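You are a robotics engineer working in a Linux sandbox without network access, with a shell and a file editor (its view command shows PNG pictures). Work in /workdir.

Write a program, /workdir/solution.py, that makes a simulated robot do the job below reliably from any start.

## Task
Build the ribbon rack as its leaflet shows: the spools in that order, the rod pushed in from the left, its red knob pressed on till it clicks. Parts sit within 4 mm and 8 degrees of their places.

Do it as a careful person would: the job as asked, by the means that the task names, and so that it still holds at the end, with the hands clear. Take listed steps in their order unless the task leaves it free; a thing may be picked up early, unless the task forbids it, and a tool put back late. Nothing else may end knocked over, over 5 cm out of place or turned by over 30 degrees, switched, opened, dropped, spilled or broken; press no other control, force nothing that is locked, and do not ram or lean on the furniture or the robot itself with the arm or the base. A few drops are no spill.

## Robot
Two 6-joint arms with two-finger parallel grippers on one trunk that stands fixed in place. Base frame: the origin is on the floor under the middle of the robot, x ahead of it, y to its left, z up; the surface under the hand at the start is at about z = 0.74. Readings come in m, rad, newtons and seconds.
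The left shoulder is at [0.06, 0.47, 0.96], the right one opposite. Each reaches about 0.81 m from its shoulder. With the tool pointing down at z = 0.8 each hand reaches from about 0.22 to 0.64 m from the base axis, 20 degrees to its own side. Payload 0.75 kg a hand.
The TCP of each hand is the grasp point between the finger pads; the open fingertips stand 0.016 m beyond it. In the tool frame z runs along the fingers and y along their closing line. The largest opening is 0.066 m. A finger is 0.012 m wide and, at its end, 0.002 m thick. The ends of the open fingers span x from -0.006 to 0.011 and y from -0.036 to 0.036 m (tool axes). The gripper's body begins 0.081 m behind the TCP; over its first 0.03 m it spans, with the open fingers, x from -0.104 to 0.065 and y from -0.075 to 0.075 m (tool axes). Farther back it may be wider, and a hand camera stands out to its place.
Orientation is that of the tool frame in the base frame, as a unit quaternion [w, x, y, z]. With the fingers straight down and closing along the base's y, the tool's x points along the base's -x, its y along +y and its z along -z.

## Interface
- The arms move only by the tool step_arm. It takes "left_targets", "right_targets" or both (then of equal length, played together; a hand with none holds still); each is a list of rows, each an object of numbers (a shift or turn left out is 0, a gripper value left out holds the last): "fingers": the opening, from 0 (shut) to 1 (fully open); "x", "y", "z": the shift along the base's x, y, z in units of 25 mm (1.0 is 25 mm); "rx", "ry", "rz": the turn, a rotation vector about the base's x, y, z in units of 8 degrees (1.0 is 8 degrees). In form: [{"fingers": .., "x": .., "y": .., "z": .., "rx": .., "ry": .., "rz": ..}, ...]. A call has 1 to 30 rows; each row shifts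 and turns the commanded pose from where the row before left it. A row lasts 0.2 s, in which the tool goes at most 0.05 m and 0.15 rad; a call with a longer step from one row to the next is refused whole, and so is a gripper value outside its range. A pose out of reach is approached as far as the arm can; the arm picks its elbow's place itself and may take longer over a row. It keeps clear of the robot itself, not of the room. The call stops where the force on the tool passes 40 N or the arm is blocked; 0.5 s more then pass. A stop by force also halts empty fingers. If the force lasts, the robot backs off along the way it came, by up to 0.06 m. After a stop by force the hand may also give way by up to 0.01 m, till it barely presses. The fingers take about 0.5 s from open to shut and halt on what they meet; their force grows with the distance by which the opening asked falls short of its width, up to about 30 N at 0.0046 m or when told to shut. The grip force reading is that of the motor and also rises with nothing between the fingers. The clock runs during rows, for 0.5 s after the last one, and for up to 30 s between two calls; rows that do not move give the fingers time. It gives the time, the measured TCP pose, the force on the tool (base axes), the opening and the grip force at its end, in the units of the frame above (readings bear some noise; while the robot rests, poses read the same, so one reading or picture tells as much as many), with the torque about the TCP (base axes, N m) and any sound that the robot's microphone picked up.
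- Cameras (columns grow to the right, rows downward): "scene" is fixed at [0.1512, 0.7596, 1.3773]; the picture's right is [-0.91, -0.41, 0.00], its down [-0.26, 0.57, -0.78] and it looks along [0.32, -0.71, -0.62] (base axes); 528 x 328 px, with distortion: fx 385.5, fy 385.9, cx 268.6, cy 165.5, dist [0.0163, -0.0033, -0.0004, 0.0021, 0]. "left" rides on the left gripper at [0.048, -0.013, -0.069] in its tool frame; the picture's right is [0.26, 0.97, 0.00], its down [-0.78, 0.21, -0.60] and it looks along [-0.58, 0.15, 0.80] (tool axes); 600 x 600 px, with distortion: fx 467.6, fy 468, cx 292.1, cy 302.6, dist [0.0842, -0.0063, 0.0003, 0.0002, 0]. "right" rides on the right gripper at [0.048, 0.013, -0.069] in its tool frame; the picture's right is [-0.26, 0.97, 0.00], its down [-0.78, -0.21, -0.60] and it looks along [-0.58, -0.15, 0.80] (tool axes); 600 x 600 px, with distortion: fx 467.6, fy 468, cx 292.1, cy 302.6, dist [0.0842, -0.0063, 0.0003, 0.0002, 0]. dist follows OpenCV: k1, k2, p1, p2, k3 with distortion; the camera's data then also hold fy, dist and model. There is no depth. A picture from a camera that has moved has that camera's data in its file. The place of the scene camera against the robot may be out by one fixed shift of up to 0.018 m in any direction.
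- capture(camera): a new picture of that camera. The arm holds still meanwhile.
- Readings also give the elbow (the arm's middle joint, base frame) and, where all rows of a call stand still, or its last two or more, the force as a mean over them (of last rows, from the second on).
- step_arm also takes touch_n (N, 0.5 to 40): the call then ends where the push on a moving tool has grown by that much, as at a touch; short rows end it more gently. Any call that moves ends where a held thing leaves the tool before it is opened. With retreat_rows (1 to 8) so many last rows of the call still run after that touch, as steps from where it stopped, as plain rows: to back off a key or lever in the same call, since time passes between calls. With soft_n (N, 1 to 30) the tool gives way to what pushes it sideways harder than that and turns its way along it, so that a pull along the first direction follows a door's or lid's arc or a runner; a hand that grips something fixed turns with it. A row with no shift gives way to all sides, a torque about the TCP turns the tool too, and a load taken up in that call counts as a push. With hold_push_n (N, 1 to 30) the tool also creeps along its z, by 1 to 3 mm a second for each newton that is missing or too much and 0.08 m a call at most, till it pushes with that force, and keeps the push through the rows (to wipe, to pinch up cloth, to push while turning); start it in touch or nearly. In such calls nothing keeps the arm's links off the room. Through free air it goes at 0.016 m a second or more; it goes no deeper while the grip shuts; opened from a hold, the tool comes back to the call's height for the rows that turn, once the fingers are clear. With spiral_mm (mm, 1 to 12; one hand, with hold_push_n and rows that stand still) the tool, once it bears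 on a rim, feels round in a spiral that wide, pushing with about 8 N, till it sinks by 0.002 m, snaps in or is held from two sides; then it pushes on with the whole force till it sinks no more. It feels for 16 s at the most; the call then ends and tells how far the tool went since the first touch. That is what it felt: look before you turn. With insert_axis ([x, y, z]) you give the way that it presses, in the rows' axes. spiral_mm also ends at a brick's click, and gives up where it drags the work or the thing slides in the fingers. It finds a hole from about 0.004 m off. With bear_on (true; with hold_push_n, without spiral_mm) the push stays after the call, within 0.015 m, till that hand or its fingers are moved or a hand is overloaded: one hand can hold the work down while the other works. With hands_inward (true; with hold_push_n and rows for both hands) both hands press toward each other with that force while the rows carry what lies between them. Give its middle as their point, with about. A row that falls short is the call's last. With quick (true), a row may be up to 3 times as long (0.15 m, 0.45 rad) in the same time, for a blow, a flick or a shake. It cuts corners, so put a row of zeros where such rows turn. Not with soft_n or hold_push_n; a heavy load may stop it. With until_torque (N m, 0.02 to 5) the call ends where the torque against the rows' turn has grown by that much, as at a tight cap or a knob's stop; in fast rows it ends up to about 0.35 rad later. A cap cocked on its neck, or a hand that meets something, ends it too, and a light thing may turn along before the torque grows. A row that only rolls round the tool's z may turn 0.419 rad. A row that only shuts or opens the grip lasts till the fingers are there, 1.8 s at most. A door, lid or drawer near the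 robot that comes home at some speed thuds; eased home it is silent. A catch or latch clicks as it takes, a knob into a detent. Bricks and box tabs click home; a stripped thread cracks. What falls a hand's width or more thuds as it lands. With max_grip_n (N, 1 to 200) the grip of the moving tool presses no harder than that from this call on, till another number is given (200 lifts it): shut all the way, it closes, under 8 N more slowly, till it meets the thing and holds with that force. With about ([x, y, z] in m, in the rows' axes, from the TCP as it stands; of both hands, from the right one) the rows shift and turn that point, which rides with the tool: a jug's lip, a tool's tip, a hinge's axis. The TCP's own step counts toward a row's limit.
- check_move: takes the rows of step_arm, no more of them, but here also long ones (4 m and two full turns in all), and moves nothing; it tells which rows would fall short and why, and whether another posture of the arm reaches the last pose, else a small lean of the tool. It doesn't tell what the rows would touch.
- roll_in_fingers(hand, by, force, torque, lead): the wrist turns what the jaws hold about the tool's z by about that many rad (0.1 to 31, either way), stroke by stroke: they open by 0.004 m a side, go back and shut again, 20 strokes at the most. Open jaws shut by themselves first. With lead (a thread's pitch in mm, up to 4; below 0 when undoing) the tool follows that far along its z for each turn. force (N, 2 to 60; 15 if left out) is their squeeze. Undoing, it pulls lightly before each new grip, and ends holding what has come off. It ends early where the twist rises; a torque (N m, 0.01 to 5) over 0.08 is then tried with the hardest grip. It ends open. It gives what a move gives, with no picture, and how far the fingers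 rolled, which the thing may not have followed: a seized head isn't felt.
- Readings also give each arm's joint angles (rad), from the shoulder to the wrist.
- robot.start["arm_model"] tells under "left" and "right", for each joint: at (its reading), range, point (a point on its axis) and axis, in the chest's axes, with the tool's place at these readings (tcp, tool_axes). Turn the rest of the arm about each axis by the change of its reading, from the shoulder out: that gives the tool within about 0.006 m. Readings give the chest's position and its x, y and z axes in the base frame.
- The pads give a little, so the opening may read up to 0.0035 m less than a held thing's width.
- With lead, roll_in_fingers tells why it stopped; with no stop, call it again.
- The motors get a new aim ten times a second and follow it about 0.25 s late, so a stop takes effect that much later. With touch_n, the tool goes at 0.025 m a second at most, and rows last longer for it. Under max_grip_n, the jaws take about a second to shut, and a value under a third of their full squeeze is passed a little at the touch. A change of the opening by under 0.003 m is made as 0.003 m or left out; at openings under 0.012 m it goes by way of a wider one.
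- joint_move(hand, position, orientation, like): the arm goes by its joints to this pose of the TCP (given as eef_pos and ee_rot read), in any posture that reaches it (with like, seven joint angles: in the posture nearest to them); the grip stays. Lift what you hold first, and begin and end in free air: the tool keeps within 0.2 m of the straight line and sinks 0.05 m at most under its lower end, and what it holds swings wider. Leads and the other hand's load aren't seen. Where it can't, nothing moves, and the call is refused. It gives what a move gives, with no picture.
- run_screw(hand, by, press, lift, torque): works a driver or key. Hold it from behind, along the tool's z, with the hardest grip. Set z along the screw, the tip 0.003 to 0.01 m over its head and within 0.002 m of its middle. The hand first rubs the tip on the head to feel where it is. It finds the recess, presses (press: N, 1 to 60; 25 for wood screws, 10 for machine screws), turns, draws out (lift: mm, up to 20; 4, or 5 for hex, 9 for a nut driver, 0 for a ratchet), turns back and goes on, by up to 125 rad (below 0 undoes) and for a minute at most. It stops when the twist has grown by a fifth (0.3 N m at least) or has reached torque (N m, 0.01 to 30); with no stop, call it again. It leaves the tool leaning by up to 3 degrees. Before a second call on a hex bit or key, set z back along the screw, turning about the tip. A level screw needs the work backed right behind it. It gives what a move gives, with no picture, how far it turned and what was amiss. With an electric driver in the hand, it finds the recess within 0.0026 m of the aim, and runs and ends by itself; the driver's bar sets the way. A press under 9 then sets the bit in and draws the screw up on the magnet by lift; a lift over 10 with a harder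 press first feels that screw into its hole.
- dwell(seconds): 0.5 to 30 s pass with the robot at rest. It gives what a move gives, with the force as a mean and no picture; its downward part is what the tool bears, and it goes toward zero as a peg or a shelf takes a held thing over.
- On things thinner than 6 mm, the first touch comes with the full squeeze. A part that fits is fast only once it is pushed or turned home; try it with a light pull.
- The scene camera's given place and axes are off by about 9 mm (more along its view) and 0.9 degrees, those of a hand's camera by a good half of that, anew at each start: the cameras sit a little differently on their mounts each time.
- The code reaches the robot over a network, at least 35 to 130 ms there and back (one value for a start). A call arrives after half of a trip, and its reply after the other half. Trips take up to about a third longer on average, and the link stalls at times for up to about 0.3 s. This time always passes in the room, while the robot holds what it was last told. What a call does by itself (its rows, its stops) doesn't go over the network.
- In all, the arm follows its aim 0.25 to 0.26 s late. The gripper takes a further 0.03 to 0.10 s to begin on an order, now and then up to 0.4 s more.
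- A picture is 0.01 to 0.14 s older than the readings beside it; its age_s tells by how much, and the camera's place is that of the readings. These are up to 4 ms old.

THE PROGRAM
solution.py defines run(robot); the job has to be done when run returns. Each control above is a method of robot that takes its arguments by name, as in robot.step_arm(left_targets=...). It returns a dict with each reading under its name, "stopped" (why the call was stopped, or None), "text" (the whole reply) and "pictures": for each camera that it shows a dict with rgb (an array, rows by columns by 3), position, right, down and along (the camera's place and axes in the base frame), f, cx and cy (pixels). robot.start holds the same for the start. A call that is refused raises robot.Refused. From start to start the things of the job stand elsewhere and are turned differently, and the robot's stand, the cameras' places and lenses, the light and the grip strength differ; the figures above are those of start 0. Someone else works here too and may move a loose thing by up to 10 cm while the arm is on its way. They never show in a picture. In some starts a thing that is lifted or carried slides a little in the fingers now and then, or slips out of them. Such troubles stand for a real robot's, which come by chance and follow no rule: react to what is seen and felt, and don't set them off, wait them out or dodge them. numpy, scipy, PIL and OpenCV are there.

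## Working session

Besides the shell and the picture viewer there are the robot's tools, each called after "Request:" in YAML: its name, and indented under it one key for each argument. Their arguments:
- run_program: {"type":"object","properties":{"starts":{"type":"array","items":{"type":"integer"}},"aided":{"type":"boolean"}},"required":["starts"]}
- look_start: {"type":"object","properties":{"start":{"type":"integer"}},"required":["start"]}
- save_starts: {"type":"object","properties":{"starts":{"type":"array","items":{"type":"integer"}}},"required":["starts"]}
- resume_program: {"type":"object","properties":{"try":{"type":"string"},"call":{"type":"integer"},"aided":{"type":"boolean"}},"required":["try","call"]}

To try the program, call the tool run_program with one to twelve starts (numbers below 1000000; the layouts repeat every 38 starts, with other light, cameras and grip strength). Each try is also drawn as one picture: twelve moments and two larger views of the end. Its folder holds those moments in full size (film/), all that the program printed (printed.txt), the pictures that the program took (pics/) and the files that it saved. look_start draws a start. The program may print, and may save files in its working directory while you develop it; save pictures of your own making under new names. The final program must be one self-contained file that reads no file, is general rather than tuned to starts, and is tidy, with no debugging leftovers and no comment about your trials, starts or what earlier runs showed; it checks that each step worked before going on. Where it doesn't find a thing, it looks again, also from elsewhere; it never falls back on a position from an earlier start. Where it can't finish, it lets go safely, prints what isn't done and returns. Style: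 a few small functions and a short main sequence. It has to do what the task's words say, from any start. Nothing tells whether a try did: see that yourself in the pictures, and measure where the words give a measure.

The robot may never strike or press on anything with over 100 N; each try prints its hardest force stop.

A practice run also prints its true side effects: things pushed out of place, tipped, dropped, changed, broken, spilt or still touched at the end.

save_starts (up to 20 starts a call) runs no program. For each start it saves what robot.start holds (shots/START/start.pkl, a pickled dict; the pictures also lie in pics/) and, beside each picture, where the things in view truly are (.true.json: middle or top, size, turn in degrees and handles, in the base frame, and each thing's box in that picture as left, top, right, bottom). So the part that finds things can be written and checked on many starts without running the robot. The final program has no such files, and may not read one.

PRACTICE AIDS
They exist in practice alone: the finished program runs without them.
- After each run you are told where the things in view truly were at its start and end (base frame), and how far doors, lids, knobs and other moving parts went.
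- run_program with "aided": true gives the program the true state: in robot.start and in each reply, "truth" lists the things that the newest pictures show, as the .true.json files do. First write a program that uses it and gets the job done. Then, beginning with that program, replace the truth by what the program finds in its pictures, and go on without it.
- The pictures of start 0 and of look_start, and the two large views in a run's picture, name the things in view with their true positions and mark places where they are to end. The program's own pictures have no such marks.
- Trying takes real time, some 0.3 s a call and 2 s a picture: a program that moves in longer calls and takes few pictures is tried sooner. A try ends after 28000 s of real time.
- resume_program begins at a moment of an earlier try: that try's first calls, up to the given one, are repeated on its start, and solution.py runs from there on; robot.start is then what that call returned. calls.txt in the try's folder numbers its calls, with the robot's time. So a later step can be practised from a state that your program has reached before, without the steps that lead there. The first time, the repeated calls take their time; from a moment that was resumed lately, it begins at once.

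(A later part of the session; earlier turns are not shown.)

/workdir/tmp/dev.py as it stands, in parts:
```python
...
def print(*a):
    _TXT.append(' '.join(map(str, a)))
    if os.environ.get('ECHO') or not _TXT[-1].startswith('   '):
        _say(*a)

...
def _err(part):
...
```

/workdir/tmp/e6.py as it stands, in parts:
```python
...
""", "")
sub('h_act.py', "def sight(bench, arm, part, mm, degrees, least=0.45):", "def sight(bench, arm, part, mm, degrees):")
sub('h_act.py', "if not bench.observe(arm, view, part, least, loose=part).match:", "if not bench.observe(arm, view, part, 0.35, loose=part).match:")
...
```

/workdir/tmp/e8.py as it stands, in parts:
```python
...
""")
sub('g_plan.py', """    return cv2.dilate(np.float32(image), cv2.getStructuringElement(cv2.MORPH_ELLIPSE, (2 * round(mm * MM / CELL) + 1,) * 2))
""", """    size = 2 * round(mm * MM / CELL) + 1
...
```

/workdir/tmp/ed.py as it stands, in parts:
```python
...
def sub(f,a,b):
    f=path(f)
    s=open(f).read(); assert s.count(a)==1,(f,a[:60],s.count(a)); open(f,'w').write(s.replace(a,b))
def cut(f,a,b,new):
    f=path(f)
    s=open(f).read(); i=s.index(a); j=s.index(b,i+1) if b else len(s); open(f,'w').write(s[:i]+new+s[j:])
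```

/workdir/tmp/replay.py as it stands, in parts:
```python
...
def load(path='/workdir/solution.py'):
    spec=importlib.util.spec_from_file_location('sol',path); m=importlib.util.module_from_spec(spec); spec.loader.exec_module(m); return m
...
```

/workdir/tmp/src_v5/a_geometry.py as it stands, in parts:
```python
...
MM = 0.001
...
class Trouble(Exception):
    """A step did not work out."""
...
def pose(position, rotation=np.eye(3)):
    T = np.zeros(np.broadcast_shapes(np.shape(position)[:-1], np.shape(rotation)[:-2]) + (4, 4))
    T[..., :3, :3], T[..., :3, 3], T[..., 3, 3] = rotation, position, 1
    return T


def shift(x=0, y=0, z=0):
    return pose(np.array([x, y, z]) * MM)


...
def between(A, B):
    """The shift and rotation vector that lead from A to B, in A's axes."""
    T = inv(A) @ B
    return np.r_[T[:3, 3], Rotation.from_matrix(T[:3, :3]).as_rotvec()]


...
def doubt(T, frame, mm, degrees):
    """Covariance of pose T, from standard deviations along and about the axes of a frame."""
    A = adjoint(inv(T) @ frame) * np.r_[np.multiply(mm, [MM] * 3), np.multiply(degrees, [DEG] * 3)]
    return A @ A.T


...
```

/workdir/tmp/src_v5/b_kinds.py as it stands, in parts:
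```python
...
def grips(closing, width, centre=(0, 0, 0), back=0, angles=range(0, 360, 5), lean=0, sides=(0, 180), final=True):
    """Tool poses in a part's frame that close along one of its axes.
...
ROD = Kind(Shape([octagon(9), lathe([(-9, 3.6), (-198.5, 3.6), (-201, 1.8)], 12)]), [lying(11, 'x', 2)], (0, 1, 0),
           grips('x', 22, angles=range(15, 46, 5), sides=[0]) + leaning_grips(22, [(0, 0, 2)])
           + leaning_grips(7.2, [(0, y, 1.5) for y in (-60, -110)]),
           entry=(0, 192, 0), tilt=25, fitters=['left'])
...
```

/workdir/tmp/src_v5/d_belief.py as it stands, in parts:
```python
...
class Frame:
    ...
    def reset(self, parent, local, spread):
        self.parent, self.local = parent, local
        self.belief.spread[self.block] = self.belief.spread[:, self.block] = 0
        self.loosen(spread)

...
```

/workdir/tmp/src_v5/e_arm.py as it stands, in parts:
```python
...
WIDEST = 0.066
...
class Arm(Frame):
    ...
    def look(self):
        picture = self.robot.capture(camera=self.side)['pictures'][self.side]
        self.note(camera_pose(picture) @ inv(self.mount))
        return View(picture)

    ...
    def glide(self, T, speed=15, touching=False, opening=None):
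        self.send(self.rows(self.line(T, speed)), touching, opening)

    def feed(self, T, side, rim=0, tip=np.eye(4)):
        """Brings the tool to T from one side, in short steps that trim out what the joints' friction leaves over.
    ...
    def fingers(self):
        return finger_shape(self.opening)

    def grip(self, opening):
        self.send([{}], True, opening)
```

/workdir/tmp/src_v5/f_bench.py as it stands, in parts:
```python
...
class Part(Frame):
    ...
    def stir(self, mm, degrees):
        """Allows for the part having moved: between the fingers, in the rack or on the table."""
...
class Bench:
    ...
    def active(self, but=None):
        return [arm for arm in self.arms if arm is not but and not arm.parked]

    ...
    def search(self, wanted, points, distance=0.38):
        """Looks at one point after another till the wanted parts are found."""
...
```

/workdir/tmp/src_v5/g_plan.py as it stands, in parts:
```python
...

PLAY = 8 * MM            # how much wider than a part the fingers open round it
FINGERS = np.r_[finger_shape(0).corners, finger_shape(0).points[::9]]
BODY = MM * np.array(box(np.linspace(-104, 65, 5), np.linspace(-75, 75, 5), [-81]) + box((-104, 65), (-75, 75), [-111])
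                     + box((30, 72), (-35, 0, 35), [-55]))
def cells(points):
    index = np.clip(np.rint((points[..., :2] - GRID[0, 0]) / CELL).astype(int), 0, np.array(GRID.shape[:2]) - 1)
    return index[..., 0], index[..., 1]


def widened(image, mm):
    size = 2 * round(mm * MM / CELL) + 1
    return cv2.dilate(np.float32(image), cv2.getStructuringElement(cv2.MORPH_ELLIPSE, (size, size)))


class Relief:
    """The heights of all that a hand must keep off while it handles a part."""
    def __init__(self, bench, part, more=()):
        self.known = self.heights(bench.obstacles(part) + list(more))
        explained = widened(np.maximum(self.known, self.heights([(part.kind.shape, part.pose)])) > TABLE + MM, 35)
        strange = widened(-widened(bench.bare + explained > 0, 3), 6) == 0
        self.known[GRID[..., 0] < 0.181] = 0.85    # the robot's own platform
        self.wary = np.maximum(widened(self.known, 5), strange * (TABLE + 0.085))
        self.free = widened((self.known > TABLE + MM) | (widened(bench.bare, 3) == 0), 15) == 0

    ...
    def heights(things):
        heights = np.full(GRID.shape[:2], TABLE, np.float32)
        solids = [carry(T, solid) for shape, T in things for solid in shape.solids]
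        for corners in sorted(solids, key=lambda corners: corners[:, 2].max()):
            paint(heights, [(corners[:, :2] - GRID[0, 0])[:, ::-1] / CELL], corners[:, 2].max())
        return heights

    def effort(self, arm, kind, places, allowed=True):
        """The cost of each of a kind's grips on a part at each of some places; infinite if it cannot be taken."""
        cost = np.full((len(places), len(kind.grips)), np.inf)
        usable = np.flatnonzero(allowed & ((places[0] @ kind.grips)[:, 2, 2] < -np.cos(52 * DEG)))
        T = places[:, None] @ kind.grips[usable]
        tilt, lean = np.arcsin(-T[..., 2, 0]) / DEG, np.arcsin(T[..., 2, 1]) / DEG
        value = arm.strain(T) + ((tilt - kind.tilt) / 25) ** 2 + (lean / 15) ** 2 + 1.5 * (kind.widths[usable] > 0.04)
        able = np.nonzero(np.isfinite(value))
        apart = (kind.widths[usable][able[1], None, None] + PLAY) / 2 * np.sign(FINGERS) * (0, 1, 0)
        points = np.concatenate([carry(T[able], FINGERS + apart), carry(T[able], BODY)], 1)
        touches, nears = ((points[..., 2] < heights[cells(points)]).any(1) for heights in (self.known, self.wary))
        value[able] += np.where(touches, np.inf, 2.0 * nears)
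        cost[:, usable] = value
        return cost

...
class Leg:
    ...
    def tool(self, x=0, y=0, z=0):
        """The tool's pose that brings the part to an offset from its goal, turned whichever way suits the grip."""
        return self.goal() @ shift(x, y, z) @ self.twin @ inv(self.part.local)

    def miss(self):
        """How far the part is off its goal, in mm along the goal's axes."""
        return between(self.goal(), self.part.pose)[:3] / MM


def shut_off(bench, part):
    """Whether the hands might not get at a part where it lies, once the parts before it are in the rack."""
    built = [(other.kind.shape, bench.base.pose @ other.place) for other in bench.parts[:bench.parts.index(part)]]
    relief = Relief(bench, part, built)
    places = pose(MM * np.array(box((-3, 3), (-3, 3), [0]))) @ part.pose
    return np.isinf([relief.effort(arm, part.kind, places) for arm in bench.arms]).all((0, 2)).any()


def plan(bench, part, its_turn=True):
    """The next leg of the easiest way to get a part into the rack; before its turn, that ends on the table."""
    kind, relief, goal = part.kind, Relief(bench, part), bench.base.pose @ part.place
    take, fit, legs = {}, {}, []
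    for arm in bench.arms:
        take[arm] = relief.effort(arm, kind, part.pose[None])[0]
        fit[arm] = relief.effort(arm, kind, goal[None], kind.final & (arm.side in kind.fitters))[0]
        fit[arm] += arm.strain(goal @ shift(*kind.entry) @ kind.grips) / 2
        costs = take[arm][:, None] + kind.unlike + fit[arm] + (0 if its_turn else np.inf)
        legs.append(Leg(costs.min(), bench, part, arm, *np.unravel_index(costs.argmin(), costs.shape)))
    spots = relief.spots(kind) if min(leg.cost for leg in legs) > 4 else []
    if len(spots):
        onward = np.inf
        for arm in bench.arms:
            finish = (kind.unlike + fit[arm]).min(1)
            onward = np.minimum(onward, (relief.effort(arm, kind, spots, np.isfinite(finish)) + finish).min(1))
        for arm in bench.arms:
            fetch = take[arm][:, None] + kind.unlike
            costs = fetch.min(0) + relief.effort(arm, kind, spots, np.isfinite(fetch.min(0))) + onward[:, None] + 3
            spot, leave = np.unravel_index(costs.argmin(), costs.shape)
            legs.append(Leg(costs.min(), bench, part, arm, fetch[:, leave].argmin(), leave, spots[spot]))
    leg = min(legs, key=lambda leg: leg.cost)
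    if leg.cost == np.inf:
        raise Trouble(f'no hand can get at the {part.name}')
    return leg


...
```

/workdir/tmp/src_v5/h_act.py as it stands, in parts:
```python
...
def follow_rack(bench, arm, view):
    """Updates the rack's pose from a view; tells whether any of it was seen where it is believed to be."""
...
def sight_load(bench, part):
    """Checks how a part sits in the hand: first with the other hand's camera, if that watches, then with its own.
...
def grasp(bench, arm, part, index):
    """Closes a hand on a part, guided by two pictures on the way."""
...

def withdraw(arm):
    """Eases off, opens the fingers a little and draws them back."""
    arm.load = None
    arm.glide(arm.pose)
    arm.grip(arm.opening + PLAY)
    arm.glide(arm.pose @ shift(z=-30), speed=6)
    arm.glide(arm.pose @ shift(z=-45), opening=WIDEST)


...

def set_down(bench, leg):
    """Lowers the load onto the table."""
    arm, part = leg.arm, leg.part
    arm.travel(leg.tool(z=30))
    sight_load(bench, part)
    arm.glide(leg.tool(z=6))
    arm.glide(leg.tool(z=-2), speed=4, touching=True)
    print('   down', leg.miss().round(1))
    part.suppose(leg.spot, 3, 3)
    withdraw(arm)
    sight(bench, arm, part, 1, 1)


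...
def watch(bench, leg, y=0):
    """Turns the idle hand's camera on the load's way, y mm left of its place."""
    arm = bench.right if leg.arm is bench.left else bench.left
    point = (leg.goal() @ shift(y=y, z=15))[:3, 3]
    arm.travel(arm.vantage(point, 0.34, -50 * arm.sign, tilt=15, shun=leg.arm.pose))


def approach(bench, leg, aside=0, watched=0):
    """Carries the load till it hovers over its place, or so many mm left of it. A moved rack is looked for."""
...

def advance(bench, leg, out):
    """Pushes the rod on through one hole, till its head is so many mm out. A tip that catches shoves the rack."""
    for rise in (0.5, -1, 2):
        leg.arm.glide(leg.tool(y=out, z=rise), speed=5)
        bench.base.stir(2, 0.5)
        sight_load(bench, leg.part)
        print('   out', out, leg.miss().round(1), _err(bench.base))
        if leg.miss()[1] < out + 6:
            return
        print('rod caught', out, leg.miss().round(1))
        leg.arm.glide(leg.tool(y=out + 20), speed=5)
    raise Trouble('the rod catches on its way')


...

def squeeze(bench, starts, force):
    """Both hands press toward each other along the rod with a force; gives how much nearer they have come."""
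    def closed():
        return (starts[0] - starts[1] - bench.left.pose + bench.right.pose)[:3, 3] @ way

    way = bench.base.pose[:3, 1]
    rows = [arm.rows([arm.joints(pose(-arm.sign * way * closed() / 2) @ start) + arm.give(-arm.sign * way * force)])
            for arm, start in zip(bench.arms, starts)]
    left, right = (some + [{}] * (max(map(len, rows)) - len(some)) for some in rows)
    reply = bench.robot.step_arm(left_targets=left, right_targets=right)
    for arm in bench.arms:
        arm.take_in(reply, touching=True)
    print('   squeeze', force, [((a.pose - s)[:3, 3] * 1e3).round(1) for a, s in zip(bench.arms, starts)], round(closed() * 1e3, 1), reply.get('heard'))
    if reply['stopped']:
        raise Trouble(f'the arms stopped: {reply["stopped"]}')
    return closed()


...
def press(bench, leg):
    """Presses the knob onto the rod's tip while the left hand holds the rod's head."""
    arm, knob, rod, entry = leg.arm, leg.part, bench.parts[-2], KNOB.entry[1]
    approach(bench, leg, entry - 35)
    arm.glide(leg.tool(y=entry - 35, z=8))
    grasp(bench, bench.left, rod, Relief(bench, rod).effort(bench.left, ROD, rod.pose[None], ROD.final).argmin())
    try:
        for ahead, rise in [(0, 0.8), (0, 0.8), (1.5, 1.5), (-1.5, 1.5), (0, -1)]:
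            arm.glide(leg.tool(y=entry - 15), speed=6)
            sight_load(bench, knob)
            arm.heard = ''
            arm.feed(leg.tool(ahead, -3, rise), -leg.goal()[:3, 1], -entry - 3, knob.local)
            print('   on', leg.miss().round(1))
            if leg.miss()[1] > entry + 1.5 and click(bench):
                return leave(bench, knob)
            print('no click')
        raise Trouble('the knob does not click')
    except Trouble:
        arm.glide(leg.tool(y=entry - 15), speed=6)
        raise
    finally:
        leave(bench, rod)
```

```bash
cd /workdir; grep -E "^(TRY|  ->|rod caught|Trouble)" runs/031_start2016/log.txt | cut -c1-170
```

```text
TRY 0 0 tip [   1.4 -178.4    3.8   -0.9   -0.3    0.2] rod [13. 25. 30.] yaw -55.0 tilt 90 | base yaw -90.0 | spool [ 12. -55.  29.]
  -> IN  [ 0.7 10.5  0.5] rod [12.8 14.2 30. ] yaw -116.0 tilt 90 | base yaw -91.0 | spool [ 12.9 -53.8  29. ]
TRY 0 -2 tip [   1.1 -175.6   -1.6    0.6    0.2    0.3] rod [12.5 29.2 29. ] yaw 105.0 tilt 91 | base yaw -91.0 | spool [ 12.9 -53.8  29. ]
  -> CAUGHT [ 0.9 19.  -0.7] rod [12.6 22.2 31. ] yaw -98.0 tilt 89 | base yaw -91.0 | spool [ 13.  -55.8  31. ]
TRY 0 -4 tip [   1.1 -176.5   -3.4    1.1   -0.1    0.2] rod [12.5 28.2 28. ] yaw 77.0 tilt 91 | base yaw -91.0 | spool [ 13.  -54.8  29. ]
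  -> CAUGHT [ 2.1 16.1  1.2] rod [13.6 20.2 30. ] yaw 115.0 tilt 90 | base yaw -91.0 | spool [ 13.  -54.8  29. ]
TRY -2 0 tip [  -0.9 -176.    -0.2    0.    -0.2   -0.7] rod [11.5 28.2 30. ] yaw -43.0 tilt 90 | base yaw -91.0 | spool [ 11.9 -53.8  29. ]
  -> CAUGHT [ 1.6 17.2  0. ] rod [11.6 21.2 30. ] yaw -106.0 tilt 90 | base yaw -91.0 | spool [ 12.  -54.8  29. ]
TRY 2 0 tip [   2.5 -175.3    0.2   -0.1   -0.4    0.5] rod [12.5 29.2 30. ] yaw -47.0 tilt 90 | base yaw -91.0 | spool [ 12.  -54.8  29. ]
  -> CAUGHT [ 0.7 18.3  0.1] rod [13.6 21.2 30. ] yaw -74.0 tilt 90 | base yaw -91.0 | spool [ 12.  -54.8  29. ]
TRY 0 2 tip [   1.3 -175.6    1.8   -0.8   -0.2    0.2] rod [11.5 28.2 30. ] yaw -83.0 tilt 89 | base yaw -91.0 | spool [ 10.9 -51.8  31. ]
  -> CAUGHT [ 1.1 18.1 -0.5] rod [12.6 21.2 31. ] yaw -88.0 tilt 89 | base yaw -91.0 | spool [ 12.  -56.8  31. ]
TRY 0 0 tip [   1.2 -178.4    1.    -0.4   -0.3    0. ] rod [12.5 26.2 30. ] yaw -73.0 tilt 89 | base yaw -91.0 | spool [ 12.  -54.8  29. ]
  -> CAUGHT [ 1.1 16.7  0.1] rod [12.6 20.2 30. ] yaw -105.0 tilt 90 | base yaw -91.0 | spool [ 12.  -54.8  29. ]
TRY -2 -2 tip [  -0.8 -174.5   -2.     0.6   -0.3   -0.7] rod [11.5 30.2 29. ] yaw -7.0 tilt 90 | base yaw -91.0 | spool [ 10.9 -53.8  29. ]
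  -> CAUGHT [ 1.7 16.6  0.8] rod [12.7 19.2 30. ] yaw 136.0 tilt 90 | base yaw -91.0 | spool [ 10.9 -53.8  29. ]
TRY 2 -2 tip [   2.2 -176.6   -2.5    0.7   -0.1    0.5] rod [12.5 28.2 29. ] yaw -40.0 tilt 90 | base yaw -91.0 | spool [ 10.9 -53.8  29. ]
  -> CAUGHT [ 0.9 16.2  0. ] rod [12.7 19.2 29. ] yaw 158.0 tilt 90 | base yaw -91.0 | spool [ 10.9 -53.8  29. ]
TRY 0 -6 tip [   1.7 -173.9   -5.1    2.     0.2    0.2] rod [12.5 30.2 29. ] yaw 103.0 tilt 91 | base yaw -91.0 | spool [ 11.9 -53.8  29. ]
  -> IN  [ 1.2 12.4  1.1] rod [12.5 15.4 30. ] yaw 134.0 tilt 90 | base yaw -92.0 | spool [ 12.9 -54.6  29. ]
TRY 0 0 tip [   0.9 -177.2    3.    -0.3   -0.2   -0.1] rod [12.  27.4 33. ] yaw -86.0 tilt 89 | base yaw -92.0 | spool [ 11.9 -53.6  31. ]
  -> CAUGHT [ 1.3 17.9 -0.5] rod [13.3 20.5 31. ] yaw -121.0 tilt 89 | base yaw -92.0 | spool [ 11.9 -55.6  30. ]
TRY -4 0 tip [  -3.4 -176.1   -0.3   -0.1   -0.1   -1.3] rod [ 9.  28.3 30. ] yaw -101.0 tilt 89 | base yaw -92.0 | spool [  7.9 -53.8  31. ]
  -> CAUGHT [ 1.9 19.4 -0.1] rod [10.8 22.6 30. ] yaw -147.0 tilt 89 | base yaw -93.0 | spool [ 10.8 -53.5  30. ]
TRY 4 0 tip [   1.9 -177.9    1.4   -0.4   -0.3    0.7] rod [11.6 26.6 31. ] yaw -92.0 tilt 89 | base yaw -93.0 | spool [ 11.7 -51.5  31. ]
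  -> CAUGHT [ 0.1 16.5 -0.4] rod [12.9 20.7 29. ] yaw -152.0 tilt 90 | base yaw -93.0 | spool [ 11.9 -54.5  29. ]
TRY 0 -4 tip [   1.3 -175.2   -3.3    1.4    0.2    0.4] rod [11.5 29.6 30. ] yaw 134.0 tilt 90 | base yaw -93.0 | spool [ 11.8 -53.5  29. ]
  -> IN  [ 1.8 12.7  1.1] rod [13.2 15.7 30. ] yaw 127.0 tilt 90 | base yaw -93.0 | spool [ 11.8 -53.5  29. ]
```

```bash
cd /workdir; grep -n -E "^(TRY|  ->)|ov[0-9]+ #[0-9]+ r (rod|right end)" runs/031_start2016/log.txt | sed -n 24,60p | cut -c1-190; ls runs/031_start2016/pics | sed -n 50,56p
```

```text
268:TRY 0 -2 tip [   1.1 -175.6   -1.6    0.6    0.2    0.3] rod [12.5 29.2 29. ] yaw 105.0 tilt 91 | base yaw -91.0 | spool [ 12.9 -53.8  29. ]
271:   ov30 #73 r right end plate  ok m 0.99 d 0.83 sh 0.66 su 3 step [ 0.  -0.7 -0.   0.6  0.1 -0.1] at [432.9   5.2 778.9] yaw 89.0 ERR [-4.1 -3.8 -0.1] (yaw -91.0 tilt 2)
277:   ov30 #73 r rod              ok m 0.72 d 0.86 sh 0.20 su 0 step [-0.  -0.3 -0.5 -0.5  0.   0. ] at [454.  112.1 790.4] yaw 89.2 ERR [-3.  -3.9 -2.6] (yaw -99.0 tilt 89)
287:  -> CAUGHT [ 0.9 19.  -0.7] rod [12.6 22.2 31. ] yaw -98.0 tilt 89 | base yaw -91.0 | spool [ 13.  -55.8  31. ]
290:   ov32 #76 r right end plate  ok m 0.99 d 0.81 sh 0.66 su 1 step [-0.1  0.2 -0.1 -0.4  0.1 -0. ] at [432.8   5.8 778.8] yaw 89.0 ERR [-4.2 -3.2 -0.2] (yaw -91.0 tilt 0)
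296:   ov32 #76 r rod              ok m 1.00 d 0.96 sh 0.19 su 1 step [ 0.1 -0.3  0.1 -1.2 -0.   0.1] at [453.7 112.5 792.5] yaw 88.8 ERR [-3.3 -4.5  0.5] (yaw -60.0 tilt 89)
308:   ov34 #79 r right end plate  ok m 0.99 d 0.84 sh 0.65 su 0 step [-0.1 -0.1 -0.1 -0.3 -0.  -0.1] at [432.8   5.9 778.8] yaw 88.9 ERR [-4.2 -3.1 -0.2] (yaw -91.0 tilt 0)
314:   ov34 #79 r rod              ok m 1.00 d 0.97 sh 0.22 su 0 step [ 0.1 -0.2  0.1 -0.1 -0.   0. ] at [453.  117.  790.4] yaw 88.7 ERR [-4.  -5.   0.4] (yaw 73.0 tilt 91)
324:TRY 0 -4 tip [   1.1 -176.5   -3.4    1.1   -0.1    0.2] rod [12.5 28.2 28. ] yaw 77.0 tilt 91 | base yaw -91.0 | spool [ 13.  -54.8  29. ]
327:   ov36 #82 r right end plate  ok m 0.96 d 0.78 sh 0.66 su 6 step [ 0.1 -1.  -0.   0.8  0.1  0.1] at [432.7   5.  778.9] yaw 88.8 ERR [-4.3 -3.  -0.1] (yaw -91.0 tilt 2)
333:   ov36 #82 r rod              ok m 1.00 d 0.98 sh 0.18 su 1 step [ 0.1 -0.3  0.1 -1.  -0.   0. ] at [455.1 109.5 791.6] yaw 88.9 ERR [-3.9 -4.5 -0.4] (yaw 86.0 tilt 90)
343:  -> CAUGHT [ 2.1 16.1  1.2] rod [13.6 20.2 30. ] yaw 115.0 tilt 90 | base yaw -91.0 | spool [ 13.  -54.8  29. ]
346:   ov38 #85 r right end plate  ok m 1.00 d 0.79 sh 0.66 su 2 step [-0.   0.5  0.  -0.5 -0.  -0. ] at [432.7   5.9 778.9] yaw 88.9 ERR [-4.3 -3.1 -0.1] (yaw -91.0 tilt 0)
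352:   ov38 #85 r rod              ok m 1.00 d 0.98 sh 0.17 su 0 step [ 0.  -0.1 -0.1 -0.2  0.   0. ] at [453.8 111.3 790.9] yaw 88.3 ERR [-3.2 -4.7 -0.1] (yaw 42.0 tilt 90)
364:   ov40 #88 r right end plate  ok m 1.00 d 0.87 sh 0.66 su 0 step [ 0.1  0.1  0.1 -0.3  0.  -0.1] at [432.4   6.  779.1] yaw 88.9 ERR [-4.6 -3.   0.1] (yaw -91.0 tilt 0)
370:   ov40 #88 r rod              ok m 1.00 d 0.97 sh 0.23 su 0 step [ 0.1 -0.3  0.  -0.1 -0.   0. ] at [453.1 117.8 791.7] yaw 87.7 ERR [-3.9 -4.2 -0.3] (yaw -42.0 tilt 90)
380:TRY -2 0 tip [  -0.9 -176.    -0.2    0.    -0.2   -0.7] rod [11.5 28.2 30. ] yaw -43.0 tilt 90 | base yaw -91.0 | spool [ 11.9 -53.8  29. ]
383:   ov42 #91 r right end plate  ok m 0.98 d 0.80 sh 0.68 su 4 step [ 0.3 -0.6  0.   0.7  0.  -0.1] at [432.2   5.2 779.1] yaw 88.7 ERR [-4.8 -2.8  0.1] (yaw -91.0 tilt 2)
389:   ov42 #91 r rod              ok m 1.00 d 1.00 sh 0.17 su 0 step [ 0.1 -0.5  0.1 -0.1 -0.   0. ] at [453.4 110.3 792.1] yaw 88.0 ERR [-3.6 -4.7  0.1] (yaw -102.0 tilt 90)
399:  -> CAUGHT [ 1.6 17.2  0. ] rod [11.6 21.2 30. ] yaw -106.0 tilt 90 | base yaw -91.0 | spool [ 12.  -54.8  29. ]
402:   ov44 #94 r right end plate  ok m 0.99 d 0.84 sh 0.70 su 2 step [ 0.1  0.4  0.1 -0.5 -0.1 -0.1] at [432.3   6.1 779.3] yaw 88.6 ERR [-3.7 -2.9  0.3] (yaw -91.0 tilt 0)
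408:   ov44 #94 r rod              ok m 0.96 d 0.94 sh 0.18 su 0 step [ 0.1 -0.1  0.5 -0.1 -0.   0. ] at [453.1 112.1 792.7] yaw 87.7 ERR [-3.9 -3.9  0.7] (yaw -69.0 tilt 89)
420:   ov46 #97 r right end plate  ok m 1.00 d 0.84 sh 0.70 su 0 step [ 0.2  0.1  0.1 -0.3 -0.1 -0. ] at [432.1   6.1 779.3] yaw 88.6 ERR [-3.9 -2.9  0.3] (yaw -91.0 tilt 0)
426:   ov46 #97 r rod              ok m 1.00 d 0.99 sh 0.23 su 0 step [ 0.  -0.1  0.1  0.2 -0.   0. ] at [454.9 118.2 792.2] yaw 88.8 ERR [-3.1 -3.8  0.2] (yaw -46.0 tilt 90)
436:TRY 2 0 tip [   2.5 -175.3    0.2   -0.1   -0.4    0.5] rod [12.5 29.2 30. ] yaw -47.0 tilt 90 | base yaw -91.0 | spool [ 12.  -54.8  29. ]
439:   ov48 #100 r right end plate  ok m 0.98 d 0.80 sh 0.70 su 6 step [ 0.2 -0.8  0.   0.9 -0.  -0.1] at [432.3   5.2 779.2] yaw 88.3 ERR [-3.7 -2.8  0.2] (yaw -91.0 tilt 2)
445:   ov48 #100 r rod              ok m 1.00 d 1.00 sh 0.15 su 0 step [ 0.1 -0.4  0.1 -0.4 -0.   0. ] at [455.3 111.1 792.2] yaw 89.1 ERR [-3.7 -3.9  0.2] (yaw -72.0 tilt 90)
455:  -> CAUGHT [ 0.7 18.3  0.1] rod [13.6 21.2 30. ] yaw -74.0 tilt 90 | base yaw -91.0 | spool [ 12.  -54.8  29. ]
458:   ov50 #103 r right end plate  ok m 0.99 d 0.80 sh 0.69 su 3 step [ 0.1  0.6  0.1 -0.5 -0.1  0.1] at [432.3   6.1 779.3] yaw 88.5 ERR [-3.7 -2.9  0.3] (yaw -91.0 tilt 0)
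464:   ov50 #103 r rod              ok m 1.00 d 1.00 sh 0.17 su 0 step [ 0.  -0.1 -0.   0.4  0.  -0. ] at [455.5 112.3 791.6] yaw 89.1 ERR [-2.5 -3.7 -0.4] (yaw -92.0 tilt 89)
476:   ov52 #106 r right end plate  ok m 0.99 d 0.84 sh 0.69 su 1 step [ 0.1  0.2  0.1 -0.3 -0.2  0. ] at [432.5   6.2 779.2] yaw 88.5 ERR [-3.5 -2.8  0.2] (yaw -91.0 tilt 0)
482:   ov52 #106 r rod              ok m 0.84 d 0.94 sh 0.21 su 0 step [ 0.1 -0.3  0.2 -0.  -0.   0. ] at [454.4 117.5 792.3] yaw 88.3 ERR [-2.6 -4.5 -0.7] (yaw -81.0 tilt 89)
492:TRY 0 2 tip [   1.3 -175.6    1.8   -0.8   -0.2    0.2] rod [11.5 28.2 30. ] yaw -83.0 tilt 89 | base yaw -91.0 | spool [ 10.9 -51.8  31. ]
495:   ov54 #109 r right end plate  ok m 0.99 d 0.79 sh 0.69 su 4 step [ 0.3 -0.7  0.   0.8  0.   0. ] at [432.3   5.2 779.1] yaw 88.3 ERR [-3.7 -2.8  0.1] (yaw -91.0 tilt 2)
501:   ov54 #109 r rod              ok m 1.00 d 0.94 sh 0.18 su 0 step [ 0.1 -0.4 -0.   0.  -0.   0. ] at [454.8 111.1 792.2] yaw 88.6 ERR [-3.2 -3.9 -0.8] (yaw -88.0 tilt 89)
511:  -> CAUGHT [ 1.1 18.1 -0.5] rod [12.6 21.2 31. ] yaw -88.0 tilt 89 | base yaw -91.0 | spool [ 12.  -56.8  31. ]
514:   ov56 #112 r right end plate  ok m 1.00 d 0.81 sh 0.68 su 1 step [ 0.   0.3  0.  -0.2 -0.1 -0. ] at [432.2   5.9 779.1] yaw 88.4 ERR [-3.8 -3.1  0.1] (yaw -91.0 tilt 0)
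617_left.png
619_right.json
619_right.png
620_left.json
620_left.png
622_right.json
622_right.png
```

```bash
cd /workdir/tmp; cat > zz.py <<'EOF'
import sys, pickle, cv2, numpy as np
run=sys.argv[1]; calls=eval(sys.argv[2]); x0,y0,w,h=eval(sys.argv[3]); sc=float(sys.argv[4]); cols=int(sys.argv[5])
L=pickle.load(open(f'../runs/{run}/log.pkl','rb'))
ims=[]
for c in calls:
    p=list(L[c][2]['pictures'].values())[0]
    im=cv2.imdecode(p['rgb'],1)[::-1,::-1,::-1]
    im=np.clip(im*(225/np.percentile(im,97)),0,255).astype(np.uint8)
    im=cv2.resize(im[y0:y0+h,x0:x0+w],None,fx=sc,fy=sc,interpolation=cv2.INTER_CUBIC)
    cv2.putText(im,str(c),(4,18),0,0.6,(0,0,255),2); ims.append(im)
while len(ims)%cols: ims.append(ims[0]*0)
cv2.imwrite('a.png',np.vstack([np.hstack(ims[i:i+cols]) for i in range(0,len(ims),cols)]))
EOF
python3 zz.py 031_start2016 "[82,83]" "(0,0,600,600)" 1 2
```

```text
(no output)
```

View /workdir/tmp/a.png

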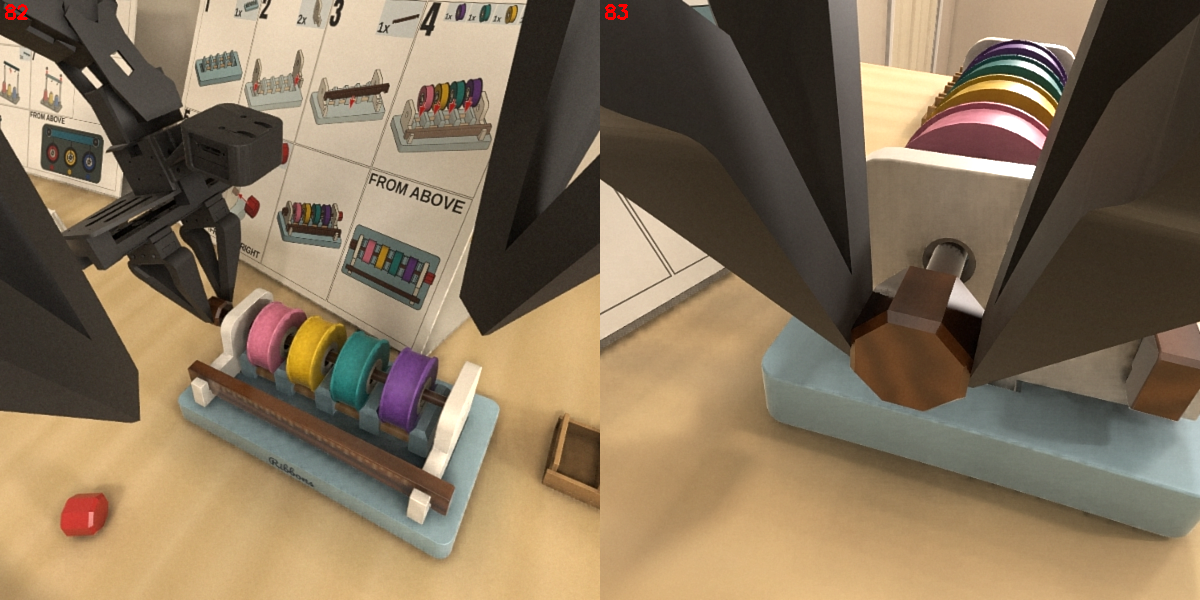

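```bash
cd /workdir/tmp; grep -E "ov[0-9]+ #[0-9]+ l rod" ../runs/031_start2016/log.txt | head -9 | cut -c1-60; python3 zz.py 031_start2016 "[70,73,79,82,88,91,109,112]" "(400,350,100,90)" 3.5 4; cp a.png b.png
```

```text
   ov1 #4 l rod              ok m 0.93 d 0.93 sh 1.00 su 0 s
   ov2 #6 l rod              ok m 0.96 d 0.99 sh 1.00 su 0 s
   ov3 #8 l rod              ok m 0.76 d 0.96 sh 1.00 su 0 s
   ov5 #25 l rod              NO m 0.44 d 0.64 sh 0.91 su 0 
   ov7 #28 l rod              ok m 0.66 d 0.86 sh 0.91 su 1 
   ov9 #31 l rod              ok m 0.70 d 0.90 sh 0.91 su 0 
   ov11 #43 l rod              ok m 0.68 d 0.88 sh 0.85 su 0
   ov13 #46 l rod              ok m 0.70 d 0.90 sh 0.75 su 0
   ov15 #50 l rod              ok m 0.91 d 0.95 sh 0.63 su 1
```

View /workdir/tmp/b.png

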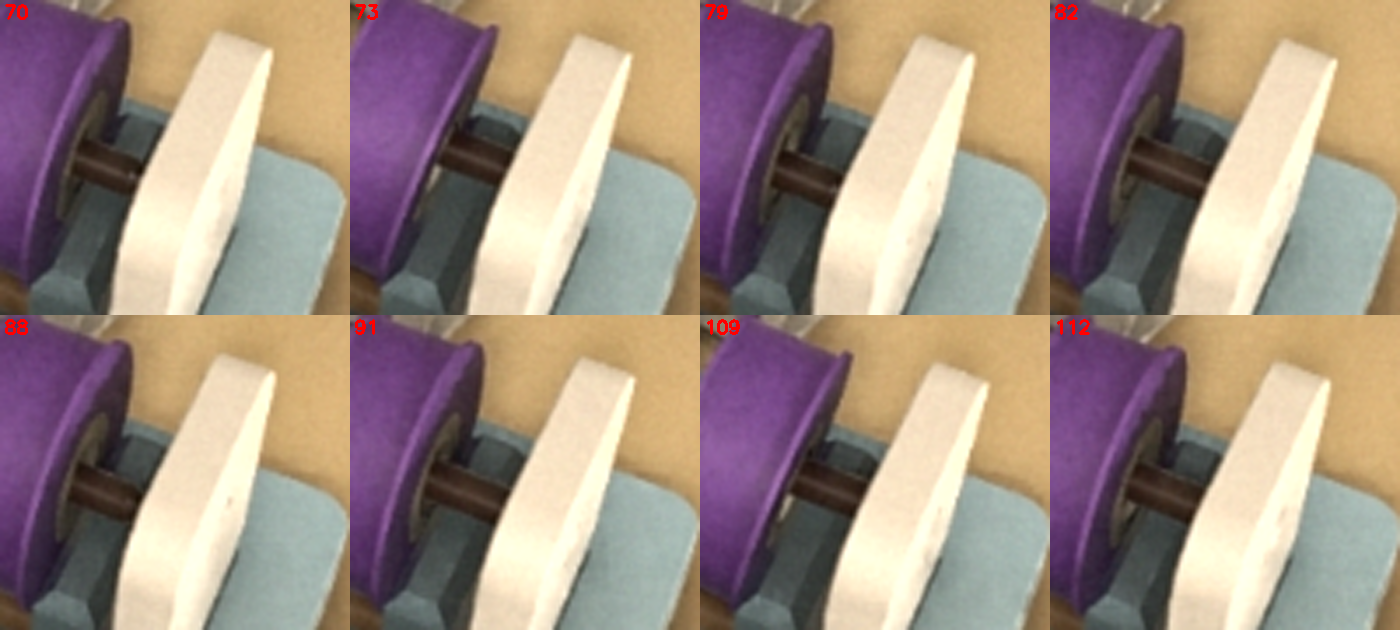

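```bash
cd /workdir; grep -h "^rod caught" runs/0[12]*/log.txt runs/030*/log.txt 2>/dev/null | awk '{print $3}' | sort -n | uniq -c; grep -l "^rod caught" runs/0[12]*/log.txt | tr '\n' ' '; echo; grep -h "^rod caught" runs/02*/log.txt | head -30; for o in 180 154 118 82 46 10 -1; do echo -n "$o: "; grep -h "^   out $o " runs/02[3-8]*/log.txt | python3 -c "
import sys,re,numpy as np
a=np.array([[float(x) for x in re.search(r'\[(.*?)\]',l).group(1).split()] for l in sys.stdin]); a[:,1]-=$o; print(len(a),a.mean(0).round(2),a.std(0).round(2),a.max(0))"; done
```

```text
      7 10
      3 82
      3 180
runs/024_start8/log.txt runs/027_start1043/log.txt runs/027_start1047/log.txt runs/027_start1055/log.txt runs/028_start1064/log.txt 
rod caught 82 [ 4.3 93.  -1.7]
rod caught 82 [ 6.8 93.5 -1. ]
rod caught 82 [ 4.9 93.4  1.7]
rod caught 180 [  1.4 186.2   0.3]
rod caught 180 [ -0.7 190.   -2.6]
rod caught 180 [  0.4 186.4  -0.3]
rod caught 10 [ 0.4 18.3 -0.6]
180: 44 [ 0.05  1.5  -0.07] [1.04 2.52 0.97] [ 3.7 10.   2.1]
154: 41 [-0.22 -0.21  0.2 ] [1.19 1.46 0.78] [2.5 2.3 1.3]
118: 41 [ 0.15 -0.24  0.48] [1.18 1.36 0.7 ] [5.4 2.7 1.7]
82: 43 [0.47 0.46 0.39] [1.61 3.14 0.72] [ 6.8 11.5  1.8]
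46: 40 [-0.27  0.14  0.49] [0.76 1.42 0.48] [1.3 3.3 1.9]
10: 41 [0.05 0.09 0.51] [0.65 2.11 0.43] [1.1 8.3 1.5]
-1: 40 [0.12 0.21 0.7 ] [0.7  0.57 0.39] [1.4 2.  1.7]
```

```bash
cd /workdir/tmp; grep -n "^CELL\|^GRID" ../src/*.py; cat > e1.py <<'EOF'
from ed import *
sub('g_plan.py', "PLAY = 8 * MM            # how much wider than a part the fingers open round it\n",
"PLAY = 8 * MM            # how much wider than a part the fingers open round it\nGRAZE = 50               # the cost of a grip in which the hand might brush against something\n")
sub('g_plan.py', """        self.wary = np.maximum(""", """        self.solid = -widened(-self.known, 3)
        self.wary = np.maximum(""")
sub('g_plan.py', """        touches, nears = ((points[..., 2] < heights[cells(points)]).any(1) for heights in (self.known, self.wary))
        value[able] += np.where(touches, np.inf, 2.0 * nears)
""", """        for heights, extra in [(self.wary, 2), (self.known, GRAZE), (self.solid, np.inf)]:
            value[able] += np.where((points[..., 2] < heights[cells(points)]).any(1), extra, 0)
""")
sub('g_plan.py', """    return np.isinf([relief.effort(arm, part.kind, places) for arm in bench.arms]).all((0, 2)).any()
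""", """    return np.min([relief.effort(arm, part.kind, places) for arm in bench.arms], (0, 2)).max() > GRAZE
""")
sub('g_plan.py', """    kind, relief, goal = part.kind, Relief(bench, part), bench.base.pose @ part.place
""", """    kind, relief = part.kind, Relief(bench, part)
    goal = bench.base.pose @ part.place @ shift(y=5 * np.sign(kind.entry[1]))
""")
sub('h_act.py', """    grasp(bench, bench.left, rod, Relief(bench, rod).effort(bench.left, ROD, rod.pose[None], ROD.final).argmin())
""", """    costs = Relief(bench, rod).effort(bench.left, ROD, rod.pose[None] @ shift(y=5), ROD.final)
    grasp(bench, bench.left, rod, costs.argmin())
""")
cut('h_act.py', "def withdraw(arm):", "def set_down(", '''def let_go(arm):
    """Eases off and opens the fingers a little."""
    arm.load = None
    arm.glide(arm.pose)
    arm.grip(arm.opening + PLAY)


def withdraw(arm):
    """Lets go and draws the fingers back."""
    let_go(arm)
    arm.glide(arm.pose @ shift(z=-30), speed=6)
    arm.glide(arm.pose @ shift(z=-45), opening=WIDEST)


def lodge(bench, part, out=0):
    """Takes it that a part is in the rack: in its place, or so many mm left of it."""
    place = part.place @ shift(y=out)
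    part.reset(bench.base, place, doubt(place, place, 0.7, 0.3))
    part.stir(0.7, 1.5)


def leave(bench, part):
    """Lets go of a part that is in its place in the rack."""
    arm = part.parent
    lodge(bench, part)
    withdraw(arm)


''')
cut('h_act.py', "def advance(bench, leg, out):", "def squeeze(", '''def advance(bench, leg, out, rise=0.5):
    """Feeds the rod on till its head is so many mm out; tells whether it got there. If it catches, the rack slides."""
    leg.arm.glide(leg.tool(y=out, z=rise), speed=5)
    bench.base.stir(2, 0.5)
    sight_load(bench, leg.part)
    print('   out', out, leg.miss().round(1), _err(bench.base))
    if leg.miss()[1] < out + 6:
        return True
    print('rod caught', out, leg.miss().round(1))
    leg.arm.glide(leg.tool(y=out + 20), speed=5)
    return False


def push_home(bench, leg):
    """Lets go of the rod, so that its tip is free to find the last hole, and pushes on its head with shut fingers."""
    def move(out, rise=0):
        arm.glide(leg.goal() @ shift(y=out, z=rise) @ behind, speed=4)

    def gap():
        return (inv(leg.goal()) @ arm.pose @ inv(behind))[1, 3] / MM

    arm, rod, start = leg.arm, leg.part, leg.miss()[1]
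    behind = shift(y=15.5) @ leg.twin @ ROD.grips[leg.take]
    lodge(bench, rod, start)
    let_go(arm)
    move(start + 8)
    arm.grip(0)
    for rise in (0, -4, 4):
        for out in [out for out in (82, 46, 9, -2) if out < gap() - 8]:
            move(out, rise)
            lodge(bench, rod, max(0, gap()))
            bench.base.stir(2, 0.5)
            for looking in bench.active():
                follow_rack(bench, looking, looking.look())
            print('   push', out, round(gap(), 1), _err(bench.base), _err(rod))
            if gap() > out + 5:
                print('rod caught free', out, round(gap(), 1))
                break
        else:
            return withdraw(arm)
        move(gap() + 8)
    raise Trouble('the rod does not go home')


def thread(bench, leg):
    """Pushes the rod in from the left, hole by hole, while the other hand's camera watches."""
    arm, rod, entry = leg.arm, leg.part, ROD.entry[1]
    approach(bench, leg, entry + 32, watched=40)
    for gap, rise in [(32, 10), (18, 0)]:
        arm.glide(leg.tool(y=entry + gap, z=rise))
        sight_load(bench, rod)
    arm.feed(leg.tool(y=entry - 4, z=0.5), leg.goal()[:3, 1], 6, rod.local @ shift(y=-201))
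    print('   entry', (between(leg.goal(), rod.pose @ shift(y=-201)) * ([1e3] * 3 + [57.3] * 3)).round(1))
    for out in (180, 154, 118):
        if not any(advance(bench, leg, out, rise) for rise in (0.5, -1, 2)):
            arm.glide(leg.tool(y=entry + 15), speed=6)
            raise Trouble('the rod catches on its way')
    watch(bench, leg, -80)
    if advance(bench, leg, 82):
        advance(bench, leg, 46)
    push_home(bench, leg)


''')
EOF
python3 e1.py; cd ..; cat > tmp/main_res.py <<'EOF'

RESUME = '/workdir/runs/030_start2016/ck_506.pkl'
LIMIT = 3000
EOF
./mk.sh tmp/main_res.py
```

```text
../src/c_vision.py:5:CELL = 0.0025
../src/c_vision.py:6:GRID = np.dstack(np.meshgrid(np.arange(0.15, 0.72, CELL), np.arange(-0.55, 0.65, CELL), indexing='ij'))
1825 solution.py
```

Request:
resume_program:
  try: "030_start2016"
  call: 506
  aided: true

```text
start 2016: the program ran to its end; ended at 947 s after 184 calls; force stops 0; side effects: none; picture: runs/032_start2016/film.png
truly, at the start (base frame, m): end plate middle [0.289, -0.129, 0.779], turned -77.0 degrees; end plate middle [0.299, -0.175, 0.779], turned -77.0 degrees; measuring bar middle [0.285, 0.011, 0.749], turned 122.0 degrees; ribbon spool middle [0.488, -0.135, 0.771], turned 179.0 degrees; ribbon spool middle [0.488, -0.063, 0.771], turned 179.0 degrees; ribbon spool middle [0.487, -0.171, 0.771], turned 179.0 degrees; ribbon spool middle [0.488, -0.099, 0.771], turned 179.0 degrees; ribbon rod middle [0.285, 0.347, 0.748], turned 96.0 degrees; rod knob middle [0.3, 0.196, 0.751], turned -169.0 degrees; slotted holder middle [0.312, -0.148, 0.75], turned -77.0 degrees; ribbon rack base middle [0.443, 0.095, 0.762], turned -90.0 degrees; card reel holder middle [0.488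, -0.117, 0.751], turned -91.0 degrees; ribbon rack leaflet middle [0.671, 0.235, 0.873], turned -104.0 degrees
truly, at the end (base frame, m): end plate middle [0.437, 0.01, 0.779], turned -90.0 degrees; end plate middle [0.437, 0.18, 0.779], turned -90.0 degrees; measuring bar middle [0.403, 0.094, 0.776], turned 90.0 degrees; ribbon spool middle [0.456, 0.148, 0.791], turned 180.0 degrees; ribbon spool middle [0.455, 0.113, 0.791], turned 180.0 degrees; ribbon spool middle [0.455, 0.076, 0.791], turned 0.0 degrees; ribbon spool middle [0.455, 0.041, 0.791], turned 0.0 degrees; ribbon rod middle [0.455, 0.098, 0.791], turned 0.0 degrees; slotted holder middle [0.312, -0.15, 0.75], turned -78.0 degrees; ribbon rack base middle [0.443, 0.095, 0.762], turned -90.0 degrees; card reel holder middle [0.488, -0.12, 0.751], turned -91.0 degrees; spool pin middle [0.335, 0.49, 0.781], turned 0.0 degrees; cone holder middle [0.445, 0.485, 0.76], turned 0.0 degrees; ribbon rack leaflet middle [0.671, 0.235, 0.873], turned -104.0 degrees; spool pin middle [0.335, 0.53, 0.781], turned 0.0 degrees; pin holder middle [0.335, 0.53, 0.751], turned -90.0 degrees
!! 169 step_arm None ['heard: snap']
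The rack is built.
calls 185 clock 946.5 real 401 cpu 36
```

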